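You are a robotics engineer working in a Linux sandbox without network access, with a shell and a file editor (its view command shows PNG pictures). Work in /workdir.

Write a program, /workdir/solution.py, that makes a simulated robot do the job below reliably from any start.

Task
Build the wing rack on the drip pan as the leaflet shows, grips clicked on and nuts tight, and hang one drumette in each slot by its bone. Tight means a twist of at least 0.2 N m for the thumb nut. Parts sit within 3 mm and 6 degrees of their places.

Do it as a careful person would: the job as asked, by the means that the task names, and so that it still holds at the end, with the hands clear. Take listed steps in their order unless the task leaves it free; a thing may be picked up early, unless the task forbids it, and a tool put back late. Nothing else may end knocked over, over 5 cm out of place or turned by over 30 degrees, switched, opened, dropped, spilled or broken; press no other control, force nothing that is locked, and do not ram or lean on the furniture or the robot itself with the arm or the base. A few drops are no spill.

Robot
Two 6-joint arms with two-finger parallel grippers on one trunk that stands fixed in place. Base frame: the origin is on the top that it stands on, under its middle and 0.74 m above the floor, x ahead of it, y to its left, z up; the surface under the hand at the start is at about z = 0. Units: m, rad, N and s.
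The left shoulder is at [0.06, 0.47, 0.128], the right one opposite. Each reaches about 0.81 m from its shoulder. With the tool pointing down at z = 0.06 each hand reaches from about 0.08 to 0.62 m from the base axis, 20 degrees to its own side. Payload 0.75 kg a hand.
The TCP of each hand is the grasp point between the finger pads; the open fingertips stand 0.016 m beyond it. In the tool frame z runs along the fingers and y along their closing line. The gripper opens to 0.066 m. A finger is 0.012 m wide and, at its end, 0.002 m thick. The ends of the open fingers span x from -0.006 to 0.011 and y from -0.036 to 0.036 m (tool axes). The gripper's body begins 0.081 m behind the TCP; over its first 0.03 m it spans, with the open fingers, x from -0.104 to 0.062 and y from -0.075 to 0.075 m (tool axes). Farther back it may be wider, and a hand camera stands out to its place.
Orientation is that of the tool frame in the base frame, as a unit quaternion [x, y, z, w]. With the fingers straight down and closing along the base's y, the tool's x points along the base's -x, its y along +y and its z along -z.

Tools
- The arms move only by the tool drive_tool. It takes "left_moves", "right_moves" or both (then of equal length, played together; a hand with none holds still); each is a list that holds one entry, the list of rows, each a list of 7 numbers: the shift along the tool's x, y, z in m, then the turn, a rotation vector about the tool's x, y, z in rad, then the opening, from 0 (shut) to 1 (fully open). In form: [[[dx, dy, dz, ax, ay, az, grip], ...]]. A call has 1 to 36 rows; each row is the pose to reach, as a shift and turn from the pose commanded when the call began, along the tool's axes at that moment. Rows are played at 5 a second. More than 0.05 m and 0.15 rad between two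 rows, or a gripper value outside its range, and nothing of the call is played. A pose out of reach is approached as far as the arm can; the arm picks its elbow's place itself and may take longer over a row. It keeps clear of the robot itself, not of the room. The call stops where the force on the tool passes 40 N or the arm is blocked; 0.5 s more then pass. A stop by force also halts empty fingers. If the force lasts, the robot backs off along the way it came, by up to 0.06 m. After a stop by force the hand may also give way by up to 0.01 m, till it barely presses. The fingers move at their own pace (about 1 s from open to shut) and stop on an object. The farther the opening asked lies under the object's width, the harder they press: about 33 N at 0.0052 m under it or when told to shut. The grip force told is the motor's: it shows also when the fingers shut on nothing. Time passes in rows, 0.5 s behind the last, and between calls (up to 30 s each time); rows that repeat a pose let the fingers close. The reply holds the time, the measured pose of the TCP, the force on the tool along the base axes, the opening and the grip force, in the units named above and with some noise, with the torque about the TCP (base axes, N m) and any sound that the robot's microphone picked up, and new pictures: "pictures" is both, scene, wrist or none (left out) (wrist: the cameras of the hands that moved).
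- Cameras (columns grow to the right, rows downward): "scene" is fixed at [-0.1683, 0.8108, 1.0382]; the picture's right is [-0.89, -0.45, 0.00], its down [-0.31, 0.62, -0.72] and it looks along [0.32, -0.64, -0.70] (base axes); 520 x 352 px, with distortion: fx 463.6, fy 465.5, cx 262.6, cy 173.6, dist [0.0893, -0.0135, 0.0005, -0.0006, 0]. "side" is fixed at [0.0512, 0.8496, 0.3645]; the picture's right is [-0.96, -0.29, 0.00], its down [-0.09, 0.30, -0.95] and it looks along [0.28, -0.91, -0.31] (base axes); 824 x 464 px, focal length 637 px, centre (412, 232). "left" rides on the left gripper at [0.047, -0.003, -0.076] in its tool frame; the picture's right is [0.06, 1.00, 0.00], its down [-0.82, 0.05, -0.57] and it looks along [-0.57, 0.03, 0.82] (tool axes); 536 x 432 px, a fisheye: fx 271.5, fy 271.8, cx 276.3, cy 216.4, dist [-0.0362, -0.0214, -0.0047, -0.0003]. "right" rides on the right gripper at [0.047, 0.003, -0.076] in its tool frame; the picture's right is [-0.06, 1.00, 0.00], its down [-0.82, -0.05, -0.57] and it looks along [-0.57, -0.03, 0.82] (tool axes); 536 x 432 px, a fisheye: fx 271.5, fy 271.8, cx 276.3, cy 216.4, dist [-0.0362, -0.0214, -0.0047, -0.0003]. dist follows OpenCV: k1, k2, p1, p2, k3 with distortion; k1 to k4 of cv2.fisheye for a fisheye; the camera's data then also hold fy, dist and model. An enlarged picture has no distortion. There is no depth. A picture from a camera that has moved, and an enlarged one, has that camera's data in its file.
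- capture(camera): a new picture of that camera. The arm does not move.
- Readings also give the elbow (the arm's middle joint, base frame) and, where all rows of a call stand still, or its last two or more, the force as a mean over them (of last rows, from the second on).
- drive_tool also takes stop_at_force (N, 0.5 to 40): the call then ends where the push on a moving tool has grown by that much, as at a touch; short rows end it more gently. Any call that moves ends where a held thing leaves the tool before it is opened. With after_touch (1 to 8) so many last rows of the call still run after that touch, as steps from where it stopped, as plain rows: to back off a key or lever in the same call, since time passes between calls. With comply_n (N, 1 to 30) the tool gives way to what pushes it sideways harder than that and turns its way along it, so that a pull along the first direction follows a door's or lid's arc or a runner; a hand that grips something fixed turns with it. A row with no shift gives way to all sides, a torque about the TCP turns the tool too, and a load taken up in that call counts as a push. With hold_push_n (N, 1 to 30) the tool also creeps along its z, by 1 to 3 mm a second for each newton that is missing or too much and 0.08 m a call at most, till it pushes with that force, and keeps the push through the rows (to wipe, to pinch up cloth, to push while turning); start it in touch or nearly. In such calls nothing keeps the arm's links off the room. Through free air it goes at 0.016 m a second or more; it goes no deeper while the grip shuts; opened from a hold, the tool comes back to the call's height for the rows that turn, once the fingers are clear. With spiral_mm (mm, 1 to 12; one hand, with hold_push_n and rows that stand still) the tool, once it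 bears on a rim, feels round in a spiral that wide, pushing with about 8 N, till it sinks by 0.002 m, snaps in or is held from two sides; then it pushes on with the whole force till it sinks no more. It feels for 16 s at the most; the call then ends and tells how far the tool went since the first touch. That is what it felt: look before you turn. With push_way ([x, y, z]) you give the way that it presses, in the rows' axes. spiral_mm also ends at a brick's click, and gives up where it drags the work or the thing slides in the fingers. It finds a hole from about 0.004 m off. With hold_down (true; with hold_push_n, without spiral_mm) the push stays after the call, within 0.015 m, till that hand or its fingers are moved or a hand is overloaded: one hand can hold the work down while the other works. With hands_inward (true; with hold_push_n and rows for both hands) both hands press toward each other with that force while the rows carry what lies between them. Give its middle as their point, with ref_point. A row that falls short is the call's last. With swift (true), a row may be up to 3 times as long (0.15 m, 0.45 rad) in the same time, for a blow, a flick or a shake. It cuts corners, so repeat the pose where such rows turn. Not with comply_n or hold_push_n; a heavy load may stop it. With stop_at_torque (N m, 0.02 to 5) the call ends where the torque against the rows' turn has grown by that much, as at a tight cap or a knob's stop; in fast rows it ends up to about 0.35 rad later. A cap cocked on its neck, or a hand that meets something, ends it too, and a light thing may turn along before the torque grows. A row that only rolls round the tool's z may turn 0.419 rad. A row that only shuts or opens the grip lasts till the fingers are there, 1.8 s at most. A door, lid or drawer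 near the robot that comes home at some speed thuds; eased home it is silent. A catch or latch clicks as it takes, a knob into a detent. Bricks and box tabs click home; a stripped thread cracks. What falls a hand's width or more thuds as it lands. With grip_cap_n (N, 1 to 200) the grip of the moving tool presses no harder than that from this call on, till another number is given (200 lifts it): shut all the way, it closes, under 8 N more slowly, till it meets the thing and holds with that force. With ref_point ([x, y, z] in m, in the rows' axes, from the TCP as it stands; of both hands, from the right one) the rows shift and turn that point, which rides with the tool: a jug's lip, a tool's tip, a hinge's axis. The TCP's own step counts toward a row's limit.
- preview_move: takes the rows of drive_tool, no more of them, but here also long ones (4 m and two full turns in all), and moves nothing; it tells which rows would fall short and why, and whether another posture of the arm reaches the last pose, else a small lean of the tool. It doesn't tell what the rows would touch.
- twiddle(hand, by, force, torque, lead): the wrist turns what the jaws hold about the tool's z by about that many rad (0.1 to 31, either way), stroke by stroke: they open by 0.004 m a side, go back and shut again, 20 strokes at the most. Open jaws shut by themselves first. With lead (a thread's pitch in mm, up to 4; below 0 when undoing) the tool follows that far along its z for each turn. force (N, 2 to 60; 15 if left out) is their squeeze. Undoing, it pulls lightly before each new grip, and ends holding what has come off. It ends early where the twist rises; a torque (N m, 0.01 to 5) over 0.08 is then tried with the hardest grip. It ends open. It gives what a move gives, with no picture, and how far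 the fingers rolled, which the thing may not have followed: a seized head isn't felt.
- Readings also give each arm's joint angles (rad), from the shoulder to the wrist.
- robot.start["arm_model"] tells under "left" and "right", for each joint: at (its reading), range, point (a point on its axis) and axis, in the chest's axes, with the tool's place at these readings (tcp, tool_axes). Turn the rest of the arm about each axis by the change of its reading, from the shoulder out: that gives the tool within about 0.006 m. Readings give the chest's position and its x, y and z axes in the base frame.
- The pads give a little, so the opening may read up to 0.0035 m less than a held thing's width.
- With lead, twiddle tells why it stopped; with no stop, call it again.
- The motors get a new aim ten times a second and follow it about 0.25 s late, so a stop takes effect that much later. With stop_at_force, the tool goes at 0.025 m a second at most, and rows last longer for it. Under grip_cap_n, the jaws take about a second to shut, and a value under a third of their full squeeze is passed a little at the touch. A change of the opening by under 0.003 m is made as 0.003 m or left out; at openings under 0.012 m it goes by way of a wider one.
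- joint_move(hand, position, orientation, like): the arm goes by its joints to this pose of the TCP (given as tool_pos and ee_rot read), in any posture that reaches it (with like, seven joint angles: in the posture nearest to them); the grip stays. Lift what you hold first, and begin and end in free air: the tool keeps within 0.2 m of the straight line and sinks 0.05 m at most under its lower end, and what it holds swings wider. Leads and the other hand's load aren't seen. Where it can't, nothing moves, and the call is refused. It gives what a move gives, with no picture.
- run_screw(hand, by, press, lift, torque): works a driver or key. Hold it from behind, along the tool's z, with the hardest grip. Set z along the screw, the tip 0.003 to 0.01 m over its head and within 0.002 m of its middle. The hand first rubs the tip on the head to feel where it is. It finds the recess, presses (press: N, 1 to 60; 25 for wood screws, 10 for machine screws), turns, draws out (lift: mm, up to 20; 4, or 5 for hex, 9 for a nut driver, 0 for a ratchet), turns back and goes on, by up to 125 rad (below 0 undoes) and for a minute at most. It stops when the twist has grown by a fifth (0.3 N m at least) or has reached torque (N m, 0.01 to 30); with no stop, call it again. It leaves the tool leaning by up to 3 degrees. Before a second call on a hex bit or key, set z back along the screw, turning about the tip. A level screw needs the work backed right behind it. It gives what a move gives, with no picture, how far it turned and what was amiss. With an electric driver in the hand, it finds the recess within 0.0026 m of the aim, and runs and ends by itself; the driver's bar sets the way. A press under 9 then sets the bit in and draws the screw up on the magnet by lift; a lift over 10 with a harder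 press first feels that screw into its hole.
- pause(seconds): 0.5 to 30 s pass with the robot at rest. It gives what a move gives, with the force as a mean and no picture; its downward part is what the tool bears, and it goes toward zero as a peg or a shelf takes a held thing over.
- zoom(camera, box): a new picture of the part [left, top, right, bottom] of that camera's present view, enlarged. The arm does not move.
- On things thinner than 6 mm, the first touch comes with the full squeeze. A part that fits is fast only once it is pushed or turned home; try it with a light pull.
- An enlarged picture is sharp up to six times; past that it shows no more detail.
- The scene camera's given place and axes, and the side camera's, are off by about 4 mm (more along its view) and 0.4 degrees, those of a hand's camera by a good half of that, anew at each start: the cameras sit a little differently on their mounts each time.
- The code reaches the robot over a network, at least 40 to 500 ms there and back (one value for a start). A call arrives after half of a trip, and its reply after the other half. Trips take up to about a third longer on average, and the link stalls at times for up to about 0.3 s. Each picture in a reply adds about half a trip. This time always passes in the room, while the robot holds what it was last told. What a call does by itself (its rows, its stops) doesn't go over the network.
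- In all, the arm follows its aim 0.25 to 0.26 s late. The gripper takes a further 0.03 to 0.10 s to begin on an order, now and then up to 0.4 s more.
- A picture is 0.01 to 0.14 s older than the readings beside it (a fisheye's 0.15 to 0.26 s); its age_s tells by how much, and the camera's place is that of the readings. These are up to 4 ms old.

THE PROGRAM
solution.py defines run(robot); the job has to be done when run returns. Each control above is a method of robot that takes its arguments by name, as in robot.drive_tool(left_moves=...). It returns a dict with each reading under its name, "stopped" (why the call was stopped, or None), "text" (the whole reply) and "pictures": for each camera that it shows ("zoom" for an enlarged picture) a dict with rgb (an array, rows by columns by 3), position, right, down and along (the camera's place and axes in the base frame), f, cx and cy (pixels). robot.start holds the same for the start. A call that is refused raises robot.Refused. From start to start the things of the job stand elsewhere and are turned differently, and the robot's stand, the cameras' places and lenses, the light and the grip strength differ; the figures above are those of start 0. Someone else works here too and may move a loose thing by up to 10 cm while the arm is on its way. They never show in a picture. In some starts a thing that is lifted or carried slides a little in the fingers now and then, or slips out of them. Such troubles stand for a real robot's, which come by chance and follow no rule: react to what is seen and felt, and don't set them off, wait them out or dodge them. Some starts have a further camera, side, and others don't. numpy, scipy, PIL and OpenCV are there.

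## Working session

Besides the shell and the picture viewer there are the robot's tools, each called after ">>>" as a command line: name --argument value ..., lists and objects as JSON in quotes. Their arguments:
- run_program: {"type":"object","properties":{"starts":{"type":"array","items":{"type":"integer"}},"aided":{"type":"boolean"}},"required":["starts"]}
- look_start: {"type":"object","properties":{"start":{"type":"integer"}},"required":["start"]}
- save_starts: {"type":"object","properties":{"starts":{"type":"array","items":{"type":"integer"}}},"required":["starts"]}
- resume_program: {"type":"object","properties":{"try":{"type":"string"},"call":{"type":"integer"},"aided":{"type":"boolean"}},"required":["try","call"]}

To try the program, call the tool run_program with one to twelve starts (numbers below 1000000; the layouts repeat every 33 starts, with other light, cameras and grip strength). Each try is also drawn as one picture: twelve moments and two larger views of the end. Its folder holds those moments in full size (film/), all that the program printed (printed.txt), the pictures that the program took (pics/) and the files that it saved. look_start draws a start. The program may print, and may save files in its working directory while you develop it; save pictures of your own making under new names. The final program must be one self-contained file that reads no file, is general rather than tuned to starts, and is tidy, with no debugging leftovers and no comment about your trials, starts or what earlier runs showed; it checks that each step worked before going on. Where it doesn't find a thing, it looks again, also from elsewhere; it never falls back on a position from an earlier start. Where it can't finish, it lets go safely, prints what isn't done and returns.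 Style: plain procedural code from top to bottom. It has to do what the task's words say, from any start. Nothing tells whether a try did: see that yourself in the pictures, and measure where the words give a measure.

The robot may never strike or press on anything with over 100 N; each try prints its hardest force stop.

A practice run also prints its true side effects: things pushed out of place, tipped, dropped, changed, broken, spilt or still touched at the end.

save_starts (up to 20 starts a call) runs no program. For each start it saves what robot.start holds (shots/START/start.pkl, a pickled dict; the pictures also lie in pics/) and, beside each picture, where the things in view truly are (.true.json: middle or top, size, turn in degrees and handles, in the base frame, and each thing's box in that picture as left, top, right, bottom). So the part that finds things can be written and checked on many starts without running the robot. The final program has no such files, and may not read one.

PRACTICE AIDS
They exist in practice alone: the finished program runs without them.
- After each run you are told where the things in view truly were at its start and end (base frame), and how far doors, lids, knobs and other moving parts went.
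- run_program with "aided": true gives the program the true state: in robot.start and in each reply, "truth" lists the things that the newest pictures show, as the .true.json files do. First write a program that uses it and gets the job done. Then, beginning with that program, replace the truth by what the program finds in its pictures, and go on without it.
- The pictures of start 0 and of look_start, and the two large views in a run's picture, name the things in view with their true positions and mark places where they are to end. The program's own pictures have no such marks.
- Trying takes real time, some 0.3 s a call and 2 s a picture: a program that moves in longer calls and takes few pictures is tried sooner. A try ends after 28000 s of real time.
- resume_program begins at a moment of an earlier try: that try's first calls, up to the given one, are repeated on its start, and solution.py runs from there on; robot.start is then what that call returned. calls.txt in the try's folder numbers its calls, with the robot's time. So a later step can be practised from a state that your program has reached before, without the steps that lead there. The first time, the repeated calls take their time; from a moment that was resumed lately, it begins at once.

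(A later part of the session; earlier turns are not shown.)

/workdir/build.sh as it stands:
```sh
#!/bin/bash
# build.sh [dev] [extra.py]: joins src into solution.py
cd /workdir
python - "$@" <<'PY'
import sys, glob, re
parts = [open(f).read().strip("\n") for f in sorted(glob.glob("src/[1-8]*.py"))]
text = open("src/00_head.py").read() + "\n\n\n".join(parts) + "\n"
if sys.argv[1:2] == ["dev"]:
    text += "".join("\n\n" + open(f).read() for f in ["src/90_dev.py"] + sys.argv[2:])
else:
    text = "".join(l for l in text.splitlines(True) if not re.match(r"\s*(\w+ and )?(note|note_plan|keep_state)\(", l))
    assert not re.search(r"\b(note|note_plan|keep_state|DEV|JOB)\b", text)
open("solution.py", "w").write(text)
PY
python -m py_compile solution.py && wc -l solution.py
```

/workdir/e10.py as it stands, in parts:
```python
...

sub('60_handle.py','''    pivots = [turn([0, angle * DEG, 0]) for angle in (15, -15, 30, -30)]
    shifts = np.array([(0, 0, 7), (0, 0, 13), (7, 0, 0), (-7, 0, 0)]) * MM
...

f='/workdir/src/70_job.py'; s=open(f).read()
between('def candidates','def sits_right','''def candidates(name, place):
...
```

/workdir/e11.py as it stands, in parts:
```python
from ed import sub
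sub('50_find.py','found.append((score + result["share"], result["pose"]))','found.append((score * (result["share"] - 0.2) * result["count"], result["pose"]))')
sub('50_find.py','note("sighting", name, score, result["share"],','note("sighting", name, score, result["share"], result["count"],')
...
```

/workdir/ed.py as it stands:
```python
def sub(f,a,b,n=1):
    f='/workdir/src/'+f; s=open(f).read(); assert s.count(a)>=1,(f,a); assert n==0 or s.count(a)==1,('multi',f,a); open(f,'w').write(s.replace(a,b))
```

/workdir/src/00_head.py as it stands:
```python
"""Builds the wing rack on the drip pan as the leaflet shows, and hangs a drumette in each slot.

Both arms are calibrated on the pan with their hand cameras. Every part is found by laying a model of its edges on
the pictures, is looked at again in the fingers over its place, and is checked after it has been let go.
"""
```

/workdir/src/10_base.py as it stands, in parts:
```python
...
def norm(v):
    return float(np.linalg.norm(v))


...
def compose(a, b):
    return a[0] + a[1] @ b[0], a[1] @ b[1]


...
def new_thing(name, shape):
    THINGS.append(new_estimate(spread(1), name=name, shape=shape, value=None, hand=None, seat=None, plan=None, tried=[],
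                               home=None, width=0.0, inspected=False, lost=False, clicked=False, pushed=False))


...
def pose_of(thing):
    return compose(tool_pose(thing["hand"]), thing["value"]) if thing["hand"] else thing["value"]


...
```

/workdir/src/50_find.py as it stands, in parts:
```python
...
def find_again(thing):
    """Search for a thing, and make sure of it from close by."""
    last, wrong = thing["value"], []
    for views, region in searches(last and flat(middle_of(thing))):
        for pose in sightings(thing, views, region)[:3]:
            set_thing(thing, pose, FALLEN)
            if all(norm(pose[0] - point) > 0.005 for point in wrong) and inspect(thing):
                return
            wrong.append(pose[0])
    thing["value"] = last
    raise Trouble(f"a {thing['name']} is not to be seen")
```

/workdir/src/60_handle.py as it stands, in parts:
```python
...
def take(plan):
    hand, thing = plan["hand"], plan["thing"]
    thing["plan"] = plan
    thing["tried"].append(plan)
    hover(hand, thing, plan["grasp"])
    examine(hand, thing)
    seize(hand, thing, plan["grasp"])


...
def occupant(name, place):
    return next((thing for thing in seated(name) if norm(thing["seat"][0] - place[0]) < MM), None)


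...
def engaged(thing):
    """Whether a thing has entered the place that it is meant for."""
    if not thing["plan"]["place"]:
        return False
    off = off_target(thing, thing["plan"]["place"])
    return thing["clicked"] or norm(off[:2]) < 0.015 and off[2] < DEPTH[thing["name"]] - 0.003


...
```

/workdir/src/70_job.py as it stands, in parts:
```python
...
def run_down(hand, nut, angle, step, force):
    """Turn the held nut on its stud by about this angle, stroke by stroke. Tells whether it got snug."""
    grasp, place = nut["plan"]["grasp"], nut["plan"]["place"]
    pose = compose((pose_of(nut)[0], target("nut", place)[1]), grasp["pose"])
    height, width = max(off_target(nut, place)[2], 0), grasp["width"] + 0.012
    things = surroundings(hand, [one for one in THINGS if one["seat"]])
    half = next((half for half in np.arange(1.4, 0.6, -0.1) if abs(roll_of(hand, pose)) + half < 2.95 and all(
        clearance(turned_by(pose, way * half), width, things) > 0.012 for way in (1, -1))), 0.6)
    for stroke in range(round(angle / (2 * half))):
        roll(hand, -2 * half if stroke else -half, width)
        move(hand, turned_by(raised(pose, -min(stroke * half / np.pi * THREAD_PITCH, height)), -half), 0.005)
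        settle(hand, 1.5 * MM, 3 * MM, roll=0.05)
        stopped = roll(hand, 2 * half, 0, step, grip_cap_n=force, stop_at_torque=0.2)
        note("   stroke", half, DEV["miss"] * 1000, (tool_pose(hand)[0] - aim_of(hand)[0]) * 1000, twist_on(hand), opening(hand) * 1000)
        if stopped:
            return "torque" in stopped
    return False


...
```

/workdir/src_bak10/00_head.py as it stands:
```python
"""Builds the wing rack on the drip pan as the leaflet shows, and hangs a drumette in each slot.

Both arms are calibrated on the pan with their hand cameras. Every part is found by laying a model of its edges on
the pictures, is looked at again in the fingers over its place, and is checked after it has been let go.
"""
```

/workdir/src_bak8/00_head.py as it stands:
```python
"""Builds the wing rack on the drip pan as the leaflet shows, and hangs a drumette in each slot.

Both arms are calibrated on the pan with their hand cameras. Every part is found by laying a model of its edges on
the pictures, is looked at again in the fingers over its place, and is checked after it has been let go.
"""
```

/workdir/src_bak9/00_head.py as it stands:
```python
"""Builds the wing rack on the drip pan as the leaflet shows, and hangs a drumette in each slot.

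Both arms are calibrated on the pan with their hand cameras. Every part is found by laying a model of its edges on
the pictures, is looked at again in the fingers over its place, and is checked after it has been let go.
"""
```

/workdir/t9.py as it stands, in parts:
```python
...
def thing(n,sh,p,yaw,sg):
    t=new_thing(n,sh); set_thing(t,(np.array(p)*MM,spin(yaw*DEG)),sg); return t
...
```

View /workdir/v/a.png

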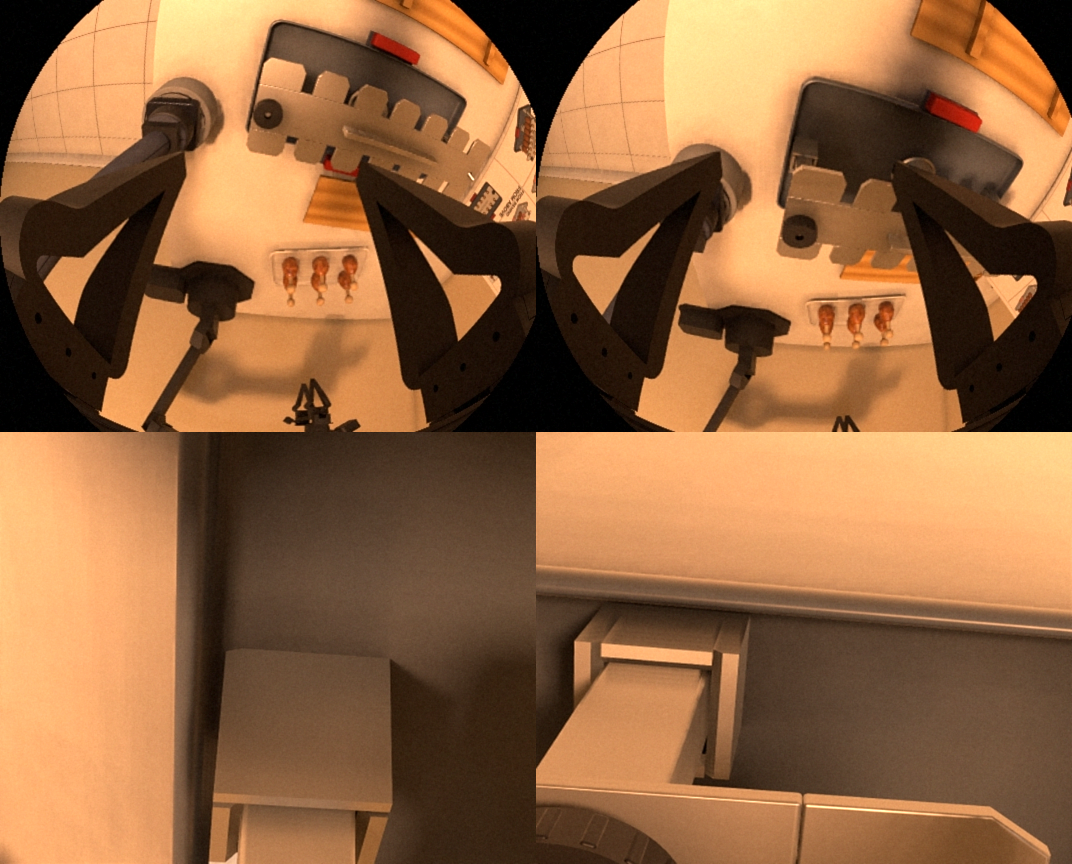

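```bash
cd /workdir && cat > /tmp/p.py <<'E'
from ed import sub
sub('10_base.py', '''home=None, width=0.0, inspected=False, lost=False, clicked=False, pushed=False))''',
'''home=None, width=0.0, inspected=False, lost=False, clicked=False, threaded=False,
                               pushed=False))''')
sub('60_handle.py', '''    thing["plan"] = plan
    thing["tried"]''', '''    thing.update(plan=plan, threaded=False)
    thing["tried"]''')
sub('60_handle.py', '''    return thing["clicked"] or norm(off[:2]) < 0.015 and''', '''    return thing["clicked"] or thing["threaded"] or norm(off[:2]) < 0.015 and''')
sub('70_job.py', '''    grasp, place = nut["plan"]["grasp"], nut["plan"]["place"]
    pose = compose((pose_of(nut)[0]''', '''    grasp, place, nut["threaded"] = nut["plan"]["grasp"], nut["plan"]["place"], True
    pose = compose((pose_of(nut)[0]''')
sub('50_find.py', '''    """Search for a thing, and make sure of it from close by."""
    last, wrong = thing["value"], []
''', '''    """Search for a thing, and make sure of it from close by. If it is nowhere, the next try looks in its place."""
    last, wrong, place = thing["value"], [], thing["plan"] and thing["plan"]["place"]
''')
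sub('50_find.py', '''    thing["value"] = last
    raise Trouble''', '''    thing["value"] = last
    if last and place and not occupant(thing["name"], place):
        thing["seat"] = place
    raise Trouble''')
sub('90_dev.py', 'clicked=False, pushed=False', 'clicked=False, threaded=False, pushed=False')
E
PYTHONPATH=. python /tmp/p.py && ./build.sh && awk 'length>120{print FNR": "length": "$0}' solution.py; grep -n '"lost"\|lost=' solution.py; grep -h "^ *[0-9]* *[0-9.]* take nut" runs/04[137]_*/log.txt | awk '{print $(NF-4)}' | sort | uniq -c | sort -k2 | head -5;  python sm.py 04 2>/dev/null | awk '{print $2}' | sort | uniq -c; python sm.py 03 2>/dev/null | awk '{print $2}' | sort | uniq -c
```

```text
2477 solution.py
310:                               home=None, width=0.0, inspected=False, lost=False, clicked=False, threaded=False,
888:    thing.update(lost=True, seat=None)
1547:    views, thing["lost"] = [], True
1556:    thing.update(inspected=seen, lost=not seen)
1991:    pose, pan["lost"] = (flat(pan["value"][0]), spin(heading(pan))), False
2255:        if thing["lost"] or thing["value"] is None or not (thing["inspected"] or inspect(thing)):
2420:            thing["lost"] = thing["name"] == "pan"
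2431:    if named("pan")[0]["lost"]:
      1 20.80
      1 22.40
      2 22.70
      2 22.80
      1 22.90
     20 F0
      1 F20
      1 F25
      1 F27
      2 F29
      3 F33
```

```bash
cd /workdir && for b in 035 036 037 038 041 043; do python sm.py $b 2>/dev/null | awk '$2<"F28" && $2!="F0"' | grep -o '^[0-9]*(L[0-9]*) F[0-9]*\|tw\[[^]]*\]' | tr '\n' ' '; echo; done; for d in runs/04[137]_* runs/03[78]_*; do [ -f $d/log.txt ] && echo $d $(grep "take nut" $d/log.txt | awk '{for(i=1;i<NF;i++) if($i=="force") printf "%s ", $(i+1)}'); done | awk '$2<28 || $NF<28'; cat sm.py | head -30
```

```text
137(L5) F26 tw[28 21  9 -5 16 33 33 29 26 12] tw[29 35 27  8 14 23 27 -1  6 15] 156(L24) F27 tw[22 11 18 25 34 27 13 16 29 33] tw[7 10 11 16 17 14 18 16 19 19|31 20  8 17 33 33  9 14 20 -1] 
176(L11) F21 177(L12) F23 tw[9  8 21 23 26  8 21 23 13 35|35 25 11 19 21 32 29 28 19 28] tw[28 29 29 31 32  6 15 26 31 34] 178(L13) F27 tw[29 35 33 33 29 33 38] tw[20 31 29 30 37 41] 180(L15) F26 tw[29 16 11 24 32 35 37] tw[22 19 23 30 29 36 35] 184(L19) F25 tw[27 36 34 28 22 18  8 25 34 28] tw[28 24 10 18 31 33 31 28 20 25] 
196(L31) F24 tw[28 36 30 26 14 22 24 21 -4  0] tw[20 11 18 24 28 26  5 17 20 26|28 28 22  8 14 21 20 13  5 14] 197(L32) F22 tw[20 19 16 18 27 31 31 32 18 24] tw[11 16 21 30 34 31 31 28 11 18] 221(L23) F23 tw[26 29 31 29 25 27 25 37 46] tw[25  7 22 23 31 29 37 24 23 11] 223(L25) F21 tw[16 11 20 31 25 21 12 21 22 19|21 17 12 21 34 32 27 22 29 24] tw[13 14 12 24 23 32 26 28 21 15] 
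247(L16) F25 tw[28 11 16 21 23 16 13 15 26 16|26 25 11 20 19 20 26 19 16 23] tw[23 24 25 25 30 16 10 23 28 22] 249(L18) F27 tw[30 33 31 29 12 20 23 14 -4  6] tw[32 32 29 31 13 16 21 18  2 11] 
runs/041_start196 24.10 24.20 23.50 23.90 23.90 24.30 23.40 23.50 22.90
runs/041_start197 23.30 22.70 23.20 23.10 23.70 22.70
runs/041_start221 23.30 22.80 23.30 23.50 24.00 23.30 22.80
runs/041_start223 20.80 20.60 20.60 20.90 21.20 21.00 21.10 20.80
runs/043_start247 24.90 25.10 24.40 25.20 24.70 24.70 25.00 25.30 24.70
runs/043_start249 26.70 27.30 26.80 27.40 27.40 26.80
runs/047_start259 22.40
runs/037_start137 25.80 26.00 26.10 26.00 26.00 26.00 26.00
runs/037_start139 27.60 28.30 28.10 28.30 28.20 27.80 27.80
runs/037_start156 26.80 27.40 27.70 27.00 26.70 27.40 26.90 27.40 27.00
runs/038_start174
runs/038_start176
runs/038_start177 23.10 23.10 23.10 22.70 22.70 23.00 23.10 23.00 22.70
runs/038_start178 26.90 27.40 26.90 27.40 27.30 27.80 27.00
runs/038_start180 25.60 26.10 26.10 26.10 25.90 26.10 25.20
runs/038_start184 24.70 24.60 25.00 24.90 24.60 25.40 25.10
# sm.py batch : one compact summary per run
import sys,glob,re
import numpy as np
def vec(s): return np.array([float(x) for x in s.split()])
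for d in sorted(glob.glob(f'/workdir/runs/{sys.argv[1]}*')):
    L=open(d+'/log.txt').read().split('\n'); n=int(d.split('start')[-1])
    out=[]; step=None; info={}
    for l in L:
        w=l.split()
        if len(w)<3: continue
        if w[2]=='STEP': step=' '.join(w[3:]); info[step]=dict(t=float(w[1]),take=0,enter=0,jig=0,tw=[],snap=0,seat=[],tr=[],rej=0,hang=0)
        if step is None: continue
        I=info[step]
        if w[2]=='take': I['take']+=1; I['force']=float(re.search(r'force ([\d.]+)',l).group(1))
        if w[2]=='enter': I['enter']+=1
        if w[2]=='jiggled': I['jig']+=1
        if w[2]=='hang' and w[3]=='in': I['hang']+=1
        if w[2]=='twists': I['tw'].append(re.search(r'\[(.*?)\]',l).group(1).replace('.','').strip())
        if 'snap' in l: I['snap']+=1
        if w[2]=='seated': I['seat'].append([vec(x) for x in re.findall(r'\[(.*?)\]',l)])
        if w[2]=='TROUBLE': I['tr'].append(' '.join(w[3:]))
        if 'REJECTED' in l and not step.startswith('find'): I['rej']+=1
    s=f'{n}(L{n%33}) F{info.get("grip 1",{}).get("force",0):.0f} '
    for k,I in info.items():
        if k.startswith(('find','last')) and not I['take'] and not I['tr']: continue
        if 'drumette' in k and I['take']==1 and I['hang']==1 and not I['tr'] and not I['rej']: continue
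        s+=f"{k.replace('drumette','d').replace('drawing the pan into reach','pan').replace('steam ','').replace(' ','')}:t{I['take']}"+(f"e{I['enter']}" if I['enter'] else '')+('J'*I['jig'])+('S'*I['snap'])+('R'*I['rej'])+(f"h{I['hang']}" if I['hang'] else '')+(' tw['+'|'.join(I['tw'])+']' if I['tw'] else '')+(' !'+'!'.join(I['tr']) if I['tr'] else '')+' '
    last=np.array([I['seat'][-1][0] for k,I in info.items() if k.startswith('last') and I['seat']])
    if len(last): s+=f' | last max {np.abs(last).max(0)}'
    print(s, re.search(r'real [\d]+',L[-3]).group(0) if 'real' in L[-3] else '')
```

```bash
cd /workdir && cp -r src src_bak11 && ./build.sh dev
```

```text
2631 solution.py
```

>>> run_program --starts '[259,260,261,262,263,264,265,266,267,268]'

```text
start 259: the program ran to its end; ended at 1908 s after 1049 calls; force stops 0; side effects: none; picture: runs/048_start259/film.png
truly, at the start (base frame, m): drip pan middle [0.373, 0.06, 0.019], turned -90.0 degrees; steam cup middle [0.16, 0.109, 0.014], turned -6.0 degrees; rack post middle [0.413, -0.135, 0.07], turned -90.0 degrees; rack post middle [0.501, -0.135, 0.07], turned -90.0 degrees; slotted rack plate middle [0.342, 0.263, 0.03], turned -92.0 degrees; glazed drumette middle [0.268, 0.481, 0.047], turned 76.0 degrees; glazed drumette middle [0.252, 0.421, 0.047], turned 143.0 degrees; glazed drumette middle [0.332, 0.464, 0.047], turned -150.0 degrees; glazed drumette middle [0.317, 0.404, 0.047], turned -83.0 degrees; glazed drumette middle [0.397, 0.448, 0.047], turned -16.0 degrees; glazed drumette middle [0.381, 0.388, 0.047], turned 51.0 degrees; glazed drumette middle [0.225, -0.312, 0.047], turned 135.0 degrees; glazed drumette middle [0.239, -0.373, 0.047], turned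 -158.0 degrees; glazed drumette middle [0.29, -0.297, 0.047], turned -91.0 degrees; glazed drumette middle [0.305, -0.357, 0.047], turned -24.0 degrees; glazed drumette middle [0.354, -0.281, 0.047], turned 43.0 degrees
truly, at the end (base frame, m): drip pan middle [0.244, 0.046, 0.019], turned -89.0 degrees; steam cup middle [0.245, 0.047, 0.018], turned -4.0 degrees; rack post middle [0.109, 0.044, 0.066], turned -91.0 degrees; rack post middle [0.38, 0.048, 0.066], turned 1.0 degrees; slotted rack plate middle [0.244, 0.046, 0.121], turned -89.0 degrees; glazed drumette middle [0.224, 0.076, 0.088], turned -3.0 degrees; glazed drumette middle [0.14, 0.074, 0.088], turned 114.0 degrees; glazed drumette middle [0.265, 0.077, 0.088], turned 155.0 degrees; glazed drumette middle [0.307, 0.077, 0.088], turned -174.0 degrees; glazed drumette middle [0.181, 0.075, 0.088], turned -88.0 degrees; glazed drumette middle [0.35, 0.076, 0.088], turned -5.0 degrees; glazed drumette middle [0.138, 0.016, 0.088], turned 168.0 degrees; glazed drumette middle [0.18, 0.016, 0.088], turned -92.0 degrees; glazed drumette middle [0.349, 0.018, 0.088], turned -32.0 degrees; glazed drumette middle [0.223, 0.017, 0.088], turned 64.0 degrees; glazed drumette middle [0.307, 0.019, 0.088], turned 64.0 degrees
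Trouble: the left hand was stopped: stopped in row 12 (left hand): the held thing left the tool; the commanded pose is now the measured one
The rack is built and all twelve drumettes hang.

start 260: the program ran to its end; ended at 1584 s after 849 calls; force stops 0; side effects: none; picture: runs/048_start260/film.png
truly, at the start (base frame, m): drip pan middle [0.273, 0.06, 0.019], turned -90.0 degrees; steam cup middle [-0.018, -0.248, 0.014], turned -164.0 degrees; rack post middle [0.298, -0.13, 0.07], turned -85.0 degrees; rack post middle [0.386, -0.123, 0.07], turned -85.0 degrees; slotted rack plate middle [0.244, 0.268, 0.03], turned -87.0 degrees; glazed drumette middle [0.223, 0.463, 0.047], turned 89.0 degrees; glazed drumette middle [0.221, 0.401, 0.047], turned 156.0 degrees; glazed drumette middle [0.289, 0.461, 0.047], turned -137.0 degrees; glazed drumette middle [0.288, 0.399, 0.047], turned -70.0 degrees; glazed drumette middle [0.356, 0.46, 0.047], turned -3.0 degrees; glazed drumette middle [0.354, 0.399, 0.047], turned 64.0 degrees; glazed drumette middle [0.238, -0.274, 0.047], turned 90.0 degrees; glazed drumette middle [0.206, -0.328, 0.047], turned 157.0 degrees; glazed drumette middle [0.295, -0.309, 0.047], turned -136.0 degrees; glazed drumette middle [0.263, -0.363, 0.047], turned -69.0 degrees; glazed drumette middle [0.352, -0.343, 0.047], turned -2.0 degrees
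truly, at the end (base frame, m): drip pan middle [0.251, 0.057, 0.019], turned -91.0 degrees; steam cup middle [0.25, 0.056, 0.018], turned 166.0 degrees; rack post middle [0.115, 0.061, 0.066], turned -93.0 degrees; rack post middle [0.387, 0.054, 0.066], turned -94.0 degrees; slotted rack plate middle [0.25, 0.058, 0.121], turned -91.0 degrees; glazed drumette middle [0.146, 0.09, 0.088], turned -65.0 degrees; glazed drumette middle [0.23, 0.089, 0.088], turned 74.0 degrees; glazed drumette middle [0.271, 0.087, 0.088], turned 149.0 degrees; glazed drumette middle [0.314, 0.086, 0.088], turned -123.0 degrees; glazed drumette middle [0.188, 0.089, 0.088], turned -90.0 degrees; glazed drumette middle [0.356, 0.087, 0.088], turned 26.0 degrees; glazed drumette middle [0.311, 0.026, 0.088], turned 120.0 degrees; glazed drumette middle [0.144, 0.029, 0.088], turned 142.0 degrees; glazed drumette middle [0.355, 0.027, 0.088], turned -121.0 degrees; glazed drumette middle [0.227, 0.027, 0.088], turned -63.0 degrees; glazed drumette middle [0.269, 0.028, 0.088], turned 89.0 degrees
The rack is built and all twelve drumettes hang.

start 261: the program ran to its end; ended at 1326 s after 802 calls; force stops 0; side effects: none; picture: runs/048_start261/film.png
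truly, at the start (base frame, m): drip pan middle [0.365, -0.028, 0.019], turned -89.0 degrees; steam cup middle [0.471, -0.518, 0.014], turned -148.0 degrees; rack post middle [0.417, -0.22, 0.07], turned -88.0 degrees; rack post middle [0.505, -0.216, 0.07], turned -88.0 degrees; slotted rack plate middle [0.371, 0.182, 0.03], turned -90.0 degrees; glazed drumette middle [0.246, 0.369, 0.047], turned 100.0 degrees; glazed drumette middle [0.256, 0.307, 0.047], turned 167.0 degrees; glazed drumette middle [0.31, 0.379, 0.047], turned -126.0 degrees; glazed drumette middle [0.322, 0.318, 0.047], turned -59.0 degrees; glazed drumette middle [0.376, 0.391, 0.047], turned 8.0 degrees; glazed drumette middle [0.387, 0.33, 0.047], turned 75.0 degrees; glazed drumette middle [0.272, -0.358, 0.047], turned 121.0 degrees; glazed drumette middle [0.272, -0.421, 0.047], turned -172.0 degrees; glazed drumette middle [0.338, -0.359, 0.047], turned -105.0 degrees; glazed drumette middle [0.339, -0.421, 0.047], turned -38.0 degrees; glazed drumette middle [0.405, -0.359, 0.047], turned 29.0 degrees
truly, at the end (base frame, m): drip pan middle [0.254, -0.045, 0.019], turned -89.0 degrees; steam cup middle [0.255, -0.045, 0.018], turned -86.0 degrees; rack post middle [0.118, -0.047, 0.066], turned -1.0 degrees; rack post middle [0.39, -0.043, 0.066], turned 0.0 degrees; slotted rack plate middle [0.254, -0.044, 0.121], turned -89.0 degrees; glazed drumette middle [0.233, -0.014, 0.088], turned 61.0 degrees; glazed drumette middle [0.275, -0.013, 0.088], turned 177.0 degrees; glazed drumette middle [0.189, -0.016, 0.088], turned -179.0 degrees; glazed drumette middle [0.358, -0.014, 0.088], turned -92.0 degrees; glazed drumette middle [0.149, -0.016, 0.088], turned -90.0 degrees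; glazed drumette middle [0.317, -0.013, 0.088], turned 61.0 degrees; glazed drumette middle [0.318, -0.072, 0.088], turned -177.0 degrees; glazed drumette middle [0.277, -0.072, 0.088], turned -93.0 degrees; glazed drumette middle [0.361, -0.071, 0.088], turned -58.0 degrees; glazed drumette middle [0.235, -0.072, 0.088], turned 64.0 degrees; glazed drumette middle [0.15, -0.073, 0.088], turned 118.0 degrees
The rack is built and all twelve drumettes hang.

start 262: the program ran to its end; ended at 1688 s after 882 calls; force stops 0; side effects: none; picture: runs/048_start262/film.png
truly, at the start (base frame, m): drip pan middle [0.343, 0.059, 0.019], turned -89.0 degrees; steam cup middle [0.493, -0.327, 0.014], turned 34.0 degrees; rack post middle [0.413, -0.135, 0.07], turned -90.0 degrees; rack post middle [0.501, -0.135, 0.07], turned -90.0 degrees; slotted rack plate middle [0.3, 0.268, 0.03], turned -90.0 degrees; glazed drumette middle [0.373, 0.458, 0.047], turned 95.0 degrees; glazed drumette middle [0.378, 0.396, 0.047], turned 162.0 degrees; glazed drumette middle [0.438, 0.463, 0.047], turned -131.0 degrees; glazed drumette middle [0.444, 0.401, 0.047], turned -64.0 degrees; glazed drumette middle [0.505, 0.47, 0.047], turned 3.0 degrees; glazed drumette middle [0.51, 0.408, 0.047], turned 70.0 degrees; glazed drumette middle [0.227, -0.293, 0.047], turned 134.0 degrees; glazed drumette middle [0.241, -0.354, 0.047], turned -159.0 degrees; glazed drumette middle [0.292, -0.279, 0.047], turned -92.0 degrees; glazed drumette middle [0.307, -0.339, 0.047], turned -25.0 degrees; glazed drumette middle [0.357, -0.263, 0.047], turned 42.0 degrees
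truly, at the end (base frame, m): drip pan middle [0.255, 0.053, 0.019], turned -90.0 degrees; steam cup middle [0.254, 0.053, 0.018], turned 94.0 degrees; rack post middle [0.119, 0.054, 0.066], turned -91.0 degrees; rack post middle [0.391, 0.052, 0.066], turned -2.0 degrees; slotted rack plate middle [0.254, 0.053, 0.121], turned -90.0 degrees; glazed drumette middle [0.274, 0.082, 0.088], turned -16.0 degrees; glazed drumette middle [0.358, 0.082, 0.088], turned 65.0 degrees; glazed drumette middle [0.232, 0.083, 0.088], turned 147.0 degrees; glazed drumette middle [0.148, 0.083, 0.088], turned -120.0 degrees; glazed drumette middle [0.19, 0.082, 0.088], turned -84.0 degrees; glazed drumette middle [0.317, 0.083, 0.088], turned 0.0 degrees; glazed drumette middle [0.15, 0.024, 0.088], turned -168.0 degrees; glazed drumette middle [0.192, 0.024, 0.088], turned -118.0 degrees; glazed drumette middle [0.36, 0.022, 0.088], turned -65.0 degrees; glazed drumette middle [0.235, 0.025, 0.088], turned 62.0 degrees; glazed drumette middle [0.317, 0.024, 0.088], turned 87.0 degrees
The rack is built and all twelve drumettes hang.

start 263: the program ran to its end; ended at 1547 s after 880 calls; force stops 0; side effects: none; picture: runs/048_start263/film.png
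truly, at the start (base frame, m): drip pan middle [0.357, -0.031, 0.019], turned -90.0 degrees; steam cup middle [0.065, -0.158, 0.014], turned -7.0 degrees; rack post middle [0.408, -0.23, 0.07], turned -88.0 degrees; rack post middle [0.496, -0.227, 0.07], turned -88.0 degrees; slotted rack plate middle [0.36, 0.163, 0.03], turned -95.0 degrees; glazed drumette middle [0.232, 0.358, 0.047], turned 106.0 degrees; glazed drumette middle [0.249, 0.298, 0.047], turned 173.0 degrees; glazed drumette middle [0.296, 0.376, 0.047], turned -120.0 degrees; glazed drumette middle [0.314, 0.316, 0.047], turned -53.0 degrees; glazed drumette middle [0.36, 0.395, 0.047], turned 14.0 degrees; glazed drumette middle [0.377, 0.336, 0.047], turned 81.0 degrees; glazed drumette middle [0.233, -0.368, 0.047], turned 105.0 degrees; glazed drumette middle [0.215, -0.429, 0.047], turned 172.0 degrees; glazed drumette middle [0.296, -0.388, 0.047], turned -121.0 degrees; glazed drumette middle [0.28, -0.447, 0.047], turned -54.0 degrees; glazed drumette middle [0.36, -0.405, 0.047], turned 13.0 degrees
truly, at the end (base frame, m): drip pan middle [0.245, -0.041, 0.019], turned -88.0 degrees; steam cup middle [0.244, -0.042, 0.018], turned -35.0 degrees; rack post middle [0.108, -0.045, 0.066], turned 1.0 degrees; rack post middle [0.381, -0.037, 0.066], turned 0.0 degrees; slotted rack plate middle [0.244, -0.04, 0.121], turned -88.0 degrees; glazed drumette middle [0.221, -0.009, 0.088], turned 35.0 degrees; glazed drumette middle [0.263, -0.01, 0.088], turned 148.0 degrees; glazed drumette middle [0.178, -0.011, 0.088], turned -169.0 degrees; glazed drumette middle [0.348, -0.008, 0.088], turned -94.0 degrees; glazed drumette middle [0.137, -0.012, 0.088], turned -38.0 degrees; glazed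 drumette middle [0.304, -0.006, 0.088], turned 62.0 degrees; glazed drumette middle [0.266, -0.07, 0.088], turned 166.0 degrees; glazed drumette middle [0.139, -0.075, 0.088], turned -142.0 degrees; glazed drumette middle [0.35, -0.067, 0.088], turned -91.0 degrees; glazed drumette middle [0.225, -0.071, 0.088], turned 34.0 degrees; glazed drumette middle [0.308, -0.068, 0.088], turned 118.0 degrees
Trouble: the left hand was stopped: stopped in row 4 (left hand): the held thing left the tool; the commanded pose is now the measured one
The rack is built and all twelve drumettes hang.

start 264: the program ran to its end; ended at 1496 s after 910 calls; force stops 0; side effects: none; picture: runs/048_start264/film.png
truly, at the start (base frame, m): drip pan middle [0.373, -0.04, 0.019], turned -90.0 degrees; steam cup middle [0.094, -0.151, 0.014], turned -116.0 degrees; rack post middle [0.416, -0.235, 0.07], turned -93.0 degrees; rack post middle [0.504, -0.24, 0.07], turned -93.0 degrees; slotted rack plate middle [0.321, 0.145, 0.03], turned -90.0 degrees; glazed drumette middle [0.192, 0.358, 0.047], turned 104.0 degrees; glazed drumette middle [0.207, 0.298, 0.047], turned 171.0 degrees; glazed drumette middle [0.256, 0.374, 0.047], turned -122.0 degrees; glazed drumette middle [0.272, 0.314, 0.047], turned -55.0 degrees; glazed drumette middle [0.321, 0.391, 0.047], turned 12.0 degrees; glazed drumette middle [0.336, 0.331, 0.047], turned 79.0 degrees; glazed drumette middle [0.285, -0.425, 0.047], turned 144.0 degrees; glazed drumette middle [0.309, -0.482, 0.047], turned -149.0 degrees; glazed drumette middle [0.346, -0.4, 0.047], turned -82.0 degrees; glazed drumette middle [0.371, -0.456, 0.047], turned -15.0 degrees; glazed drumette middle [0.407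, -0.373, 0.047], turned 52.0 degrees
truly, at the end (base frame, m): drip pan middle [0.257, -0.044, 0.019], turned -90.0 degrees; steam cup middle [0.256, -0.043, 0.018], turned -148.0 degrees; rack post middle [0.121, -0.043, 0.066], turned -1.0 degrees; rack post middle [0.393, -0.044, 0.066], turned -2.0 degrees; slotted rack plate middle [0.257, -0.043, 0.121], turned -91.0 degrees; glazed drumette middle [0.279, -0.014, 0.088], turned -168.0 degrees; glazed drumette middle [0.153, -0.014, 0.088], turned -92.0 degrees; glazed drumette middle [0.237, -0.014, 0.088], turned 146.0 degrees; glazed drumette middle [0.321, -0.016, 0.088], turned -121.0 degrees; glazed drumette middle [0.196, -0.015, 0.088], turned -65.0 degrees; glazed drumette middle [0.364, -0.014, 0.088], turned 41.0 degrees; glazed drumette middle [0.32, -0.073, 0.088], turned -147.0 degrees; glazed drumette middle [0.196, -0.072, 0.088], turned -63.0 degrees; glazed drumette middle [0.363, -0.073, 0.088], turned -51.0 degrees; glazed drumette middle [0.237, -0.071, 0.088], turned 90.0 degrees; glazed drumette middle [0.152, -0.071, 0.088], turned 147.0 degrees
Trouble: the left hand was stopped: stopped in row 16 (left hand): the held thing left the tool; the commanded pose is now the measured one
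The rack is built and all twelve drumettes hang.

start 265: the program ran to its end; ended at 1617 s after 846 calls; force stops 0; side effects: none; picture: runs/048_start265/film.png
truly, at the start (base frame, m): drip pan middle [0.324, -0.033, 0.019], turned -90.0 degrees; steam cup middle [0.161, -0.364, 0.014], turned -89.0 degrees; rack post middle [0.361, -0.226, 0.07], turned -92.0 degrees; rack post middle [0.449, -0.229, 0.07], turned -92.0 degrees; slotted rack plate middle [0.281, 0.165, 0.03], turned -91.0 degrees; glazed drumette middle [0.243, 0.361, 0.047], turned 105.0 degrees; glazed drumette middle [0.258, 0.301, 0.047], turned 172.0 degrees; glazed drumette middle [0.307, 0.377, 0.047], turned -121.0 degrees; glazed drumette middle [0.323, 0.317, 0.047], turned -54.0 degrees; glazed drumette middle [0.371, 0.394, 0.047], turned 13.0 degrees; glazed drumette middle [0.387, 0.335, 0.047], turned 80.0 degrees; glazed drumette middle [0.284, -0.4, 0.047], turned 119.0 degrees; glazed drumette middle [0.282, -0.463, 0.047], turned -174.0 degrees; glazed drumette middle [0.35, -0.404, 0.047], turned -107.0 degrees; glazed drumette middle [0.348, -0.465, 0.047], turned -40.0 degrees; glazed drumette middle [0.417, -0.405, 0.047], turned 27.0 degrees
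truly, at the end (base frame, m): drip pan middle [0.256, -0.043, 0.019], turned -88.0 degrees; steam cup middle [0.256, -0.042, 0.018], turned -176.0 degrees; rack post middle [0.12, -0.048, 0.066], turned 1.0 degrees; rack post middle [0.391, -0.039, 0.066], turned 1.0 degrees; slotted rack plate middle [0.255, -0.044, 0.121], turned -89.0 degrees; glazed drumette middle [0.276, -0.012, 0.088], turned 67.0 degrees; glazed drumette middle [0.359, -0.012, 0.088], turned 150.0 degrees; glazed drumette middle [0.19, -0.016, 0.088], turned -173.0 degrees; glazed drumette middle [0.233, -0.015, 0.088], turned -118.0 degrees; glazed drumette middle [0.148, -0.018, 0.088], turned -62.0 degrees; glazed drumette middle [0.317, -0.012, 0.088], turned 62.0 degrees; glazed drumette middle [0.319, -0.073, 0.088], turned -169.0 degrees; glazed drumette middle [0.278, -0.075, 0.088], turned -121.0 degrees; glazed drumette middle [0.235, -0.075, 0.088], turned -22.0 degrees; glazed drumette middle [0.152, -0.077, 0.088], turned 65.0 degrees; glazed drumette middle [0.361, -0.071, 0.088], turned 87.0 degrees
The rack is built and all twelve drumettes hang.

start 266: the program ran to its end; ended at 1455 s after 851 calls; force stops 0; side effects: none; picture: runs/048_start266/film.png
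truly, at the start (base frame, m): drip pan middle [0.373, 0.01, 0.019], turned -90.0 degrees; steam cup middle [0.182, -0.161, 0.018], turned -53.0 degrees; rack post middle [0.394, -0.184, 0.07], turned -86.0 degrees; rack post middle [0.482, -0.177, 0.07], turned -86.0 degrees; slotted rack plate middle [0.327, 0.213, 0.03], turned -90.0 degrees; glazed drumette middle [0.307, 0.398, 0.047], turned 100.0 degrees; glazed drumette middle [0.318, 0.336, 0.047], turned 167.0 degrees; glazed drumette middle [0.372, 0.408, 0.047], turned -126.0 degrees; glazed drumette middle [0.383, 0.347, 0.047], turned -59.0 degrees; glazed drumette middle [0.438, 0.421, 0.047], turned 8.0 degrees; glazed drumette middle [0.448, 0.36, 0.047], turned 75.0 degrees; glazed drumette middle [0.242, -0.325, 0.047], turned 116.0 degrees; glazed drumette middle [0.237, -0.388, 0.047], turned -177.0 degrees; glazed drumette middle [0.308, -0.332, 0.047], turned -110.0 degrees; glazed drumette middle [0.303, -0.394, 0.047], turned -43.0 degrees; glazed drumette middle [0.374, -0.337, 0.047], turned 24.0 degrees
truly, at the end (base frame, m): drip pan middle [0.242, 0.041, 0.019], turned -91.0 degrees; steam cup middle [0.242, 0.04, 0.018], turned -90.0 degrees; rack post middle [0.379, 0.04, 0.066], turned -1.0 degrees; rack post middle [0.106, 0.042, 0.066], turned -2.0 degrees; slotted rack plate middle [0.243, 0.042, 0.121], turned -90.0 degrees; glazed drumette middle [0.265, 0.071, 0.088], turned 61.0 degrees; glazed drumette middle [0.348, 0.071, 0.088], turned 147.0 degrees; glazed drumette middle [0.221, 0.072, 0.088], turned 176.0 degrees; glazed drumette middle [0.306, 0.069, 0.088], turned -120.0 degrees; glazed drumette middle [0.181, 0.07, 0.088], turned -90.0 degrees; glazed drumette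 middle [0.139, 0.071, 0.088], turned 2.0 degrees; glazed drumette middle [0.304, 0.013, 0.088], turned -177.0 degrees; glazed drumette middle [0.263, 0.013, 0.088], turned -148.0 degrees; glazed drumette middle [0.348, 0.012, 0.088], turned -60.0 degrees; glazed drumette middle [0.179, 0.014, 0.088], turned 2.0 degrees; glazed drumette middle [0.22, 0.014, 0.088], turned 90.0 degrees
The rack is built and all twelve drumettes hang.

start 267: the program ran to its end; ended at 1703 s after 884 calls; force stops 0; side effects: none; picture: runs/048_start267/film.png
truly, at the start (base frame, m): drip pan middle [0.292, 0.058, 0.019], turned -95.0 degrees; steam cup middle [0.001, -0.153, 0.014], turned 80.0 degrees; rack post middle [0.363, -0.135, 0.07], turned -90.0 degrees; rack post middle [0.451, -0.135, 0.07], turned -90.0 degrees; slotted rack plate middle [0.323, 0.255, 0.03], turned -90.0 degrees; glazed drumette middle [0.217, 0.465, 0.047], turned 79.0 degrees; glazed drumette middle [0.205, 0.404, 0.047], turned 146.0 degrees; glazed drumette middle [0.282, 0.452, 0.047], turned -147.0 degrees; glazed drumette middle [0.271, 0.391, 0.047], turned -80.0 degrees; glazed drumette middle [0.348, 0.44, 0.047], turned -13.0 degrees; glazed drumette middle [0.336, 0.38, 0.047], turned 54.0 degrees; glazed drumette middle [0.222, -0.258, 0.047], turned 121.0 degrees; glazed drumette middle [0.222, -0.321, 0.047], turned -172.0 degrees; glazed drumette middle [0.288, -0.259, 0.047], turned -105.0 degrees; glazed drumette middle [0.289, -0.321, 0.047], turned -38.0 degrees; glazed drumette middle [0.355, -0.259, 0.047], turned 29.0 degrees
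truly, at the end (base frame, m): drip pan middle [0.249, 0.055, 0.019], turned -93.0 degrees; steam cup middle [0.249, 0.055, 0.018], turned 77.0 degrees; rack post middle [0.114, 0.062, 0.066], turned -93.0 degrees; rack post middle [0.384, 0.049, 0.066], turned -3.0 degrees; slotted rack plate middle [0.249, 0.056, 0.121], turned -93.0 degrees; glazed drumette middle [0.147, 0.09, 0.088], turned -34.0 degrees; glazed drumette middle [0.186, 0.089, 0.088], turned 114.0 degrees; glazed drumette middle [0.228, 0.087, 0.088], turned 118.0 degrees; glazed drumette middle [0.356, 0.08, 0.088], turned -97.0 degrees; glazed drumette middle [0.271, 0.084, 0.088], turned -58.0 degrees; glazed drumette middle [0.313, 0.083, 0.088], turned 2.0 degrees; glazed drumette middle [0.309, 0.023, 0.088], turned 115.0 degrees; glazed drumette middle [0.141, 0.028, 0.088], turned -126.0 degrees; glazed drumette middle [0.353, 0.021, 0.088], turned -90.0 degrees; glazed drumette middle [0.269, 0.024, 0.088], turned 2.0 degrees; glazed drumette middle [0.226, 0.027, 0.088], turned 83.0 degrees
The rack is built and all twelve drumettes hang.

start 268: the program ran to its end; ended at 1707 s after 947 calls; force stops 0; side effects: none; picture: runs/048_start268/film.png
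truly, at the start (base frame, m): drip pan middle [0.373, 0.06, 0.019], turned -90.0 degrees; steam cup middle [0.355, -0.467, 0.014], turned -63.0 degrees; rack post middle [0.364, -0.141, 0.07], turned -90.0 degrees; rack post middle [0.452, -0.141, 0.07], turned -90.0 degrees; slotted rack plate middle [0.362, 0.247, 0.03], turned -90.0 degrees; glazed drumette middle [0.227, 0.467, 0.047], turned 77.0 degrees; glazed drumette middle [0.212, 0.406, 0.047], turned 144.0 degrees; glazed drumette middle [0.29, 0.452, 0.047], turned -149.0 degrees; glazed drumette middle [0.277, 0.391, 0.047], turned -82.0 degrees; glazed drumette middle [0.356, 0.438, 0.047], turned -15.0 degrees; glazed drumette middle [0.342, 0.378, 0.047], turned 52.0 degrees; glazed drumette middle [0.248, -0.262, 0.047], turned 124.0 degrees; glazed drumette middle [0.251, -0.324, 0.047], turned -169.0 degrees; glazed drumette middle [0.314, -0.26, 0.047], turned -102.0 degrees; glazed drumette middle [0.318, -0.321, 0.047], turned -35.0 degrees; glazed drumette middle [0.381, -0.256, 0.047], turned 32.0 degrees
truly, at the end (base frame, m): drip pan middle [0.246, 0.054, 0.019], turned -93.0 degrees; steam cup middle [0.247, 0.054, 0.018], turned 25.0 degrees; rack post middle [0.11, 0.062, 0.066], turned -95.0 degrees; rack post middle [0.381, 0.046, 0.066], turned -4.0 degrees; slotted rack plate middle [0.246, 0.055, 0.121], turned -94.0 degrees; glazed drumette middle [0.185, 0.087, 0.088], turned -65.0 degrees; glazed drumette middle [0.142, 0.09, 0.088], turned 113.0 degrees; glazed drumette middle [0.226, 0.085, 0.088], turned 168.0 degrees; glazed drumette middle [0.309, 0.079, 0.088], turned -122.0 degrees; glazed drumette middle [0.267, 0.082, 0.088], turned -93.0 degrees; glazed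 drumette middle [0.352, 0.077, 0.088], turned -11.0 degrees; glazed drumette middle [0.139, 0.032, 0.088], turned 170.0 degrees; glazed drumette middle [0.265, 0.023, 0.088], turned -126.0 degrees; glazed drumette middle [0.35, 0.018, 0.088], turned -66.0 degrees; glazed drumette middle [0.225, 0.027, 0.088], turned 0.0 degrees; glazed drumette middle [0.308, 0.022, 0.088], turned 29.0 degrees
The rack is built and all twelve drumettes hang.
```

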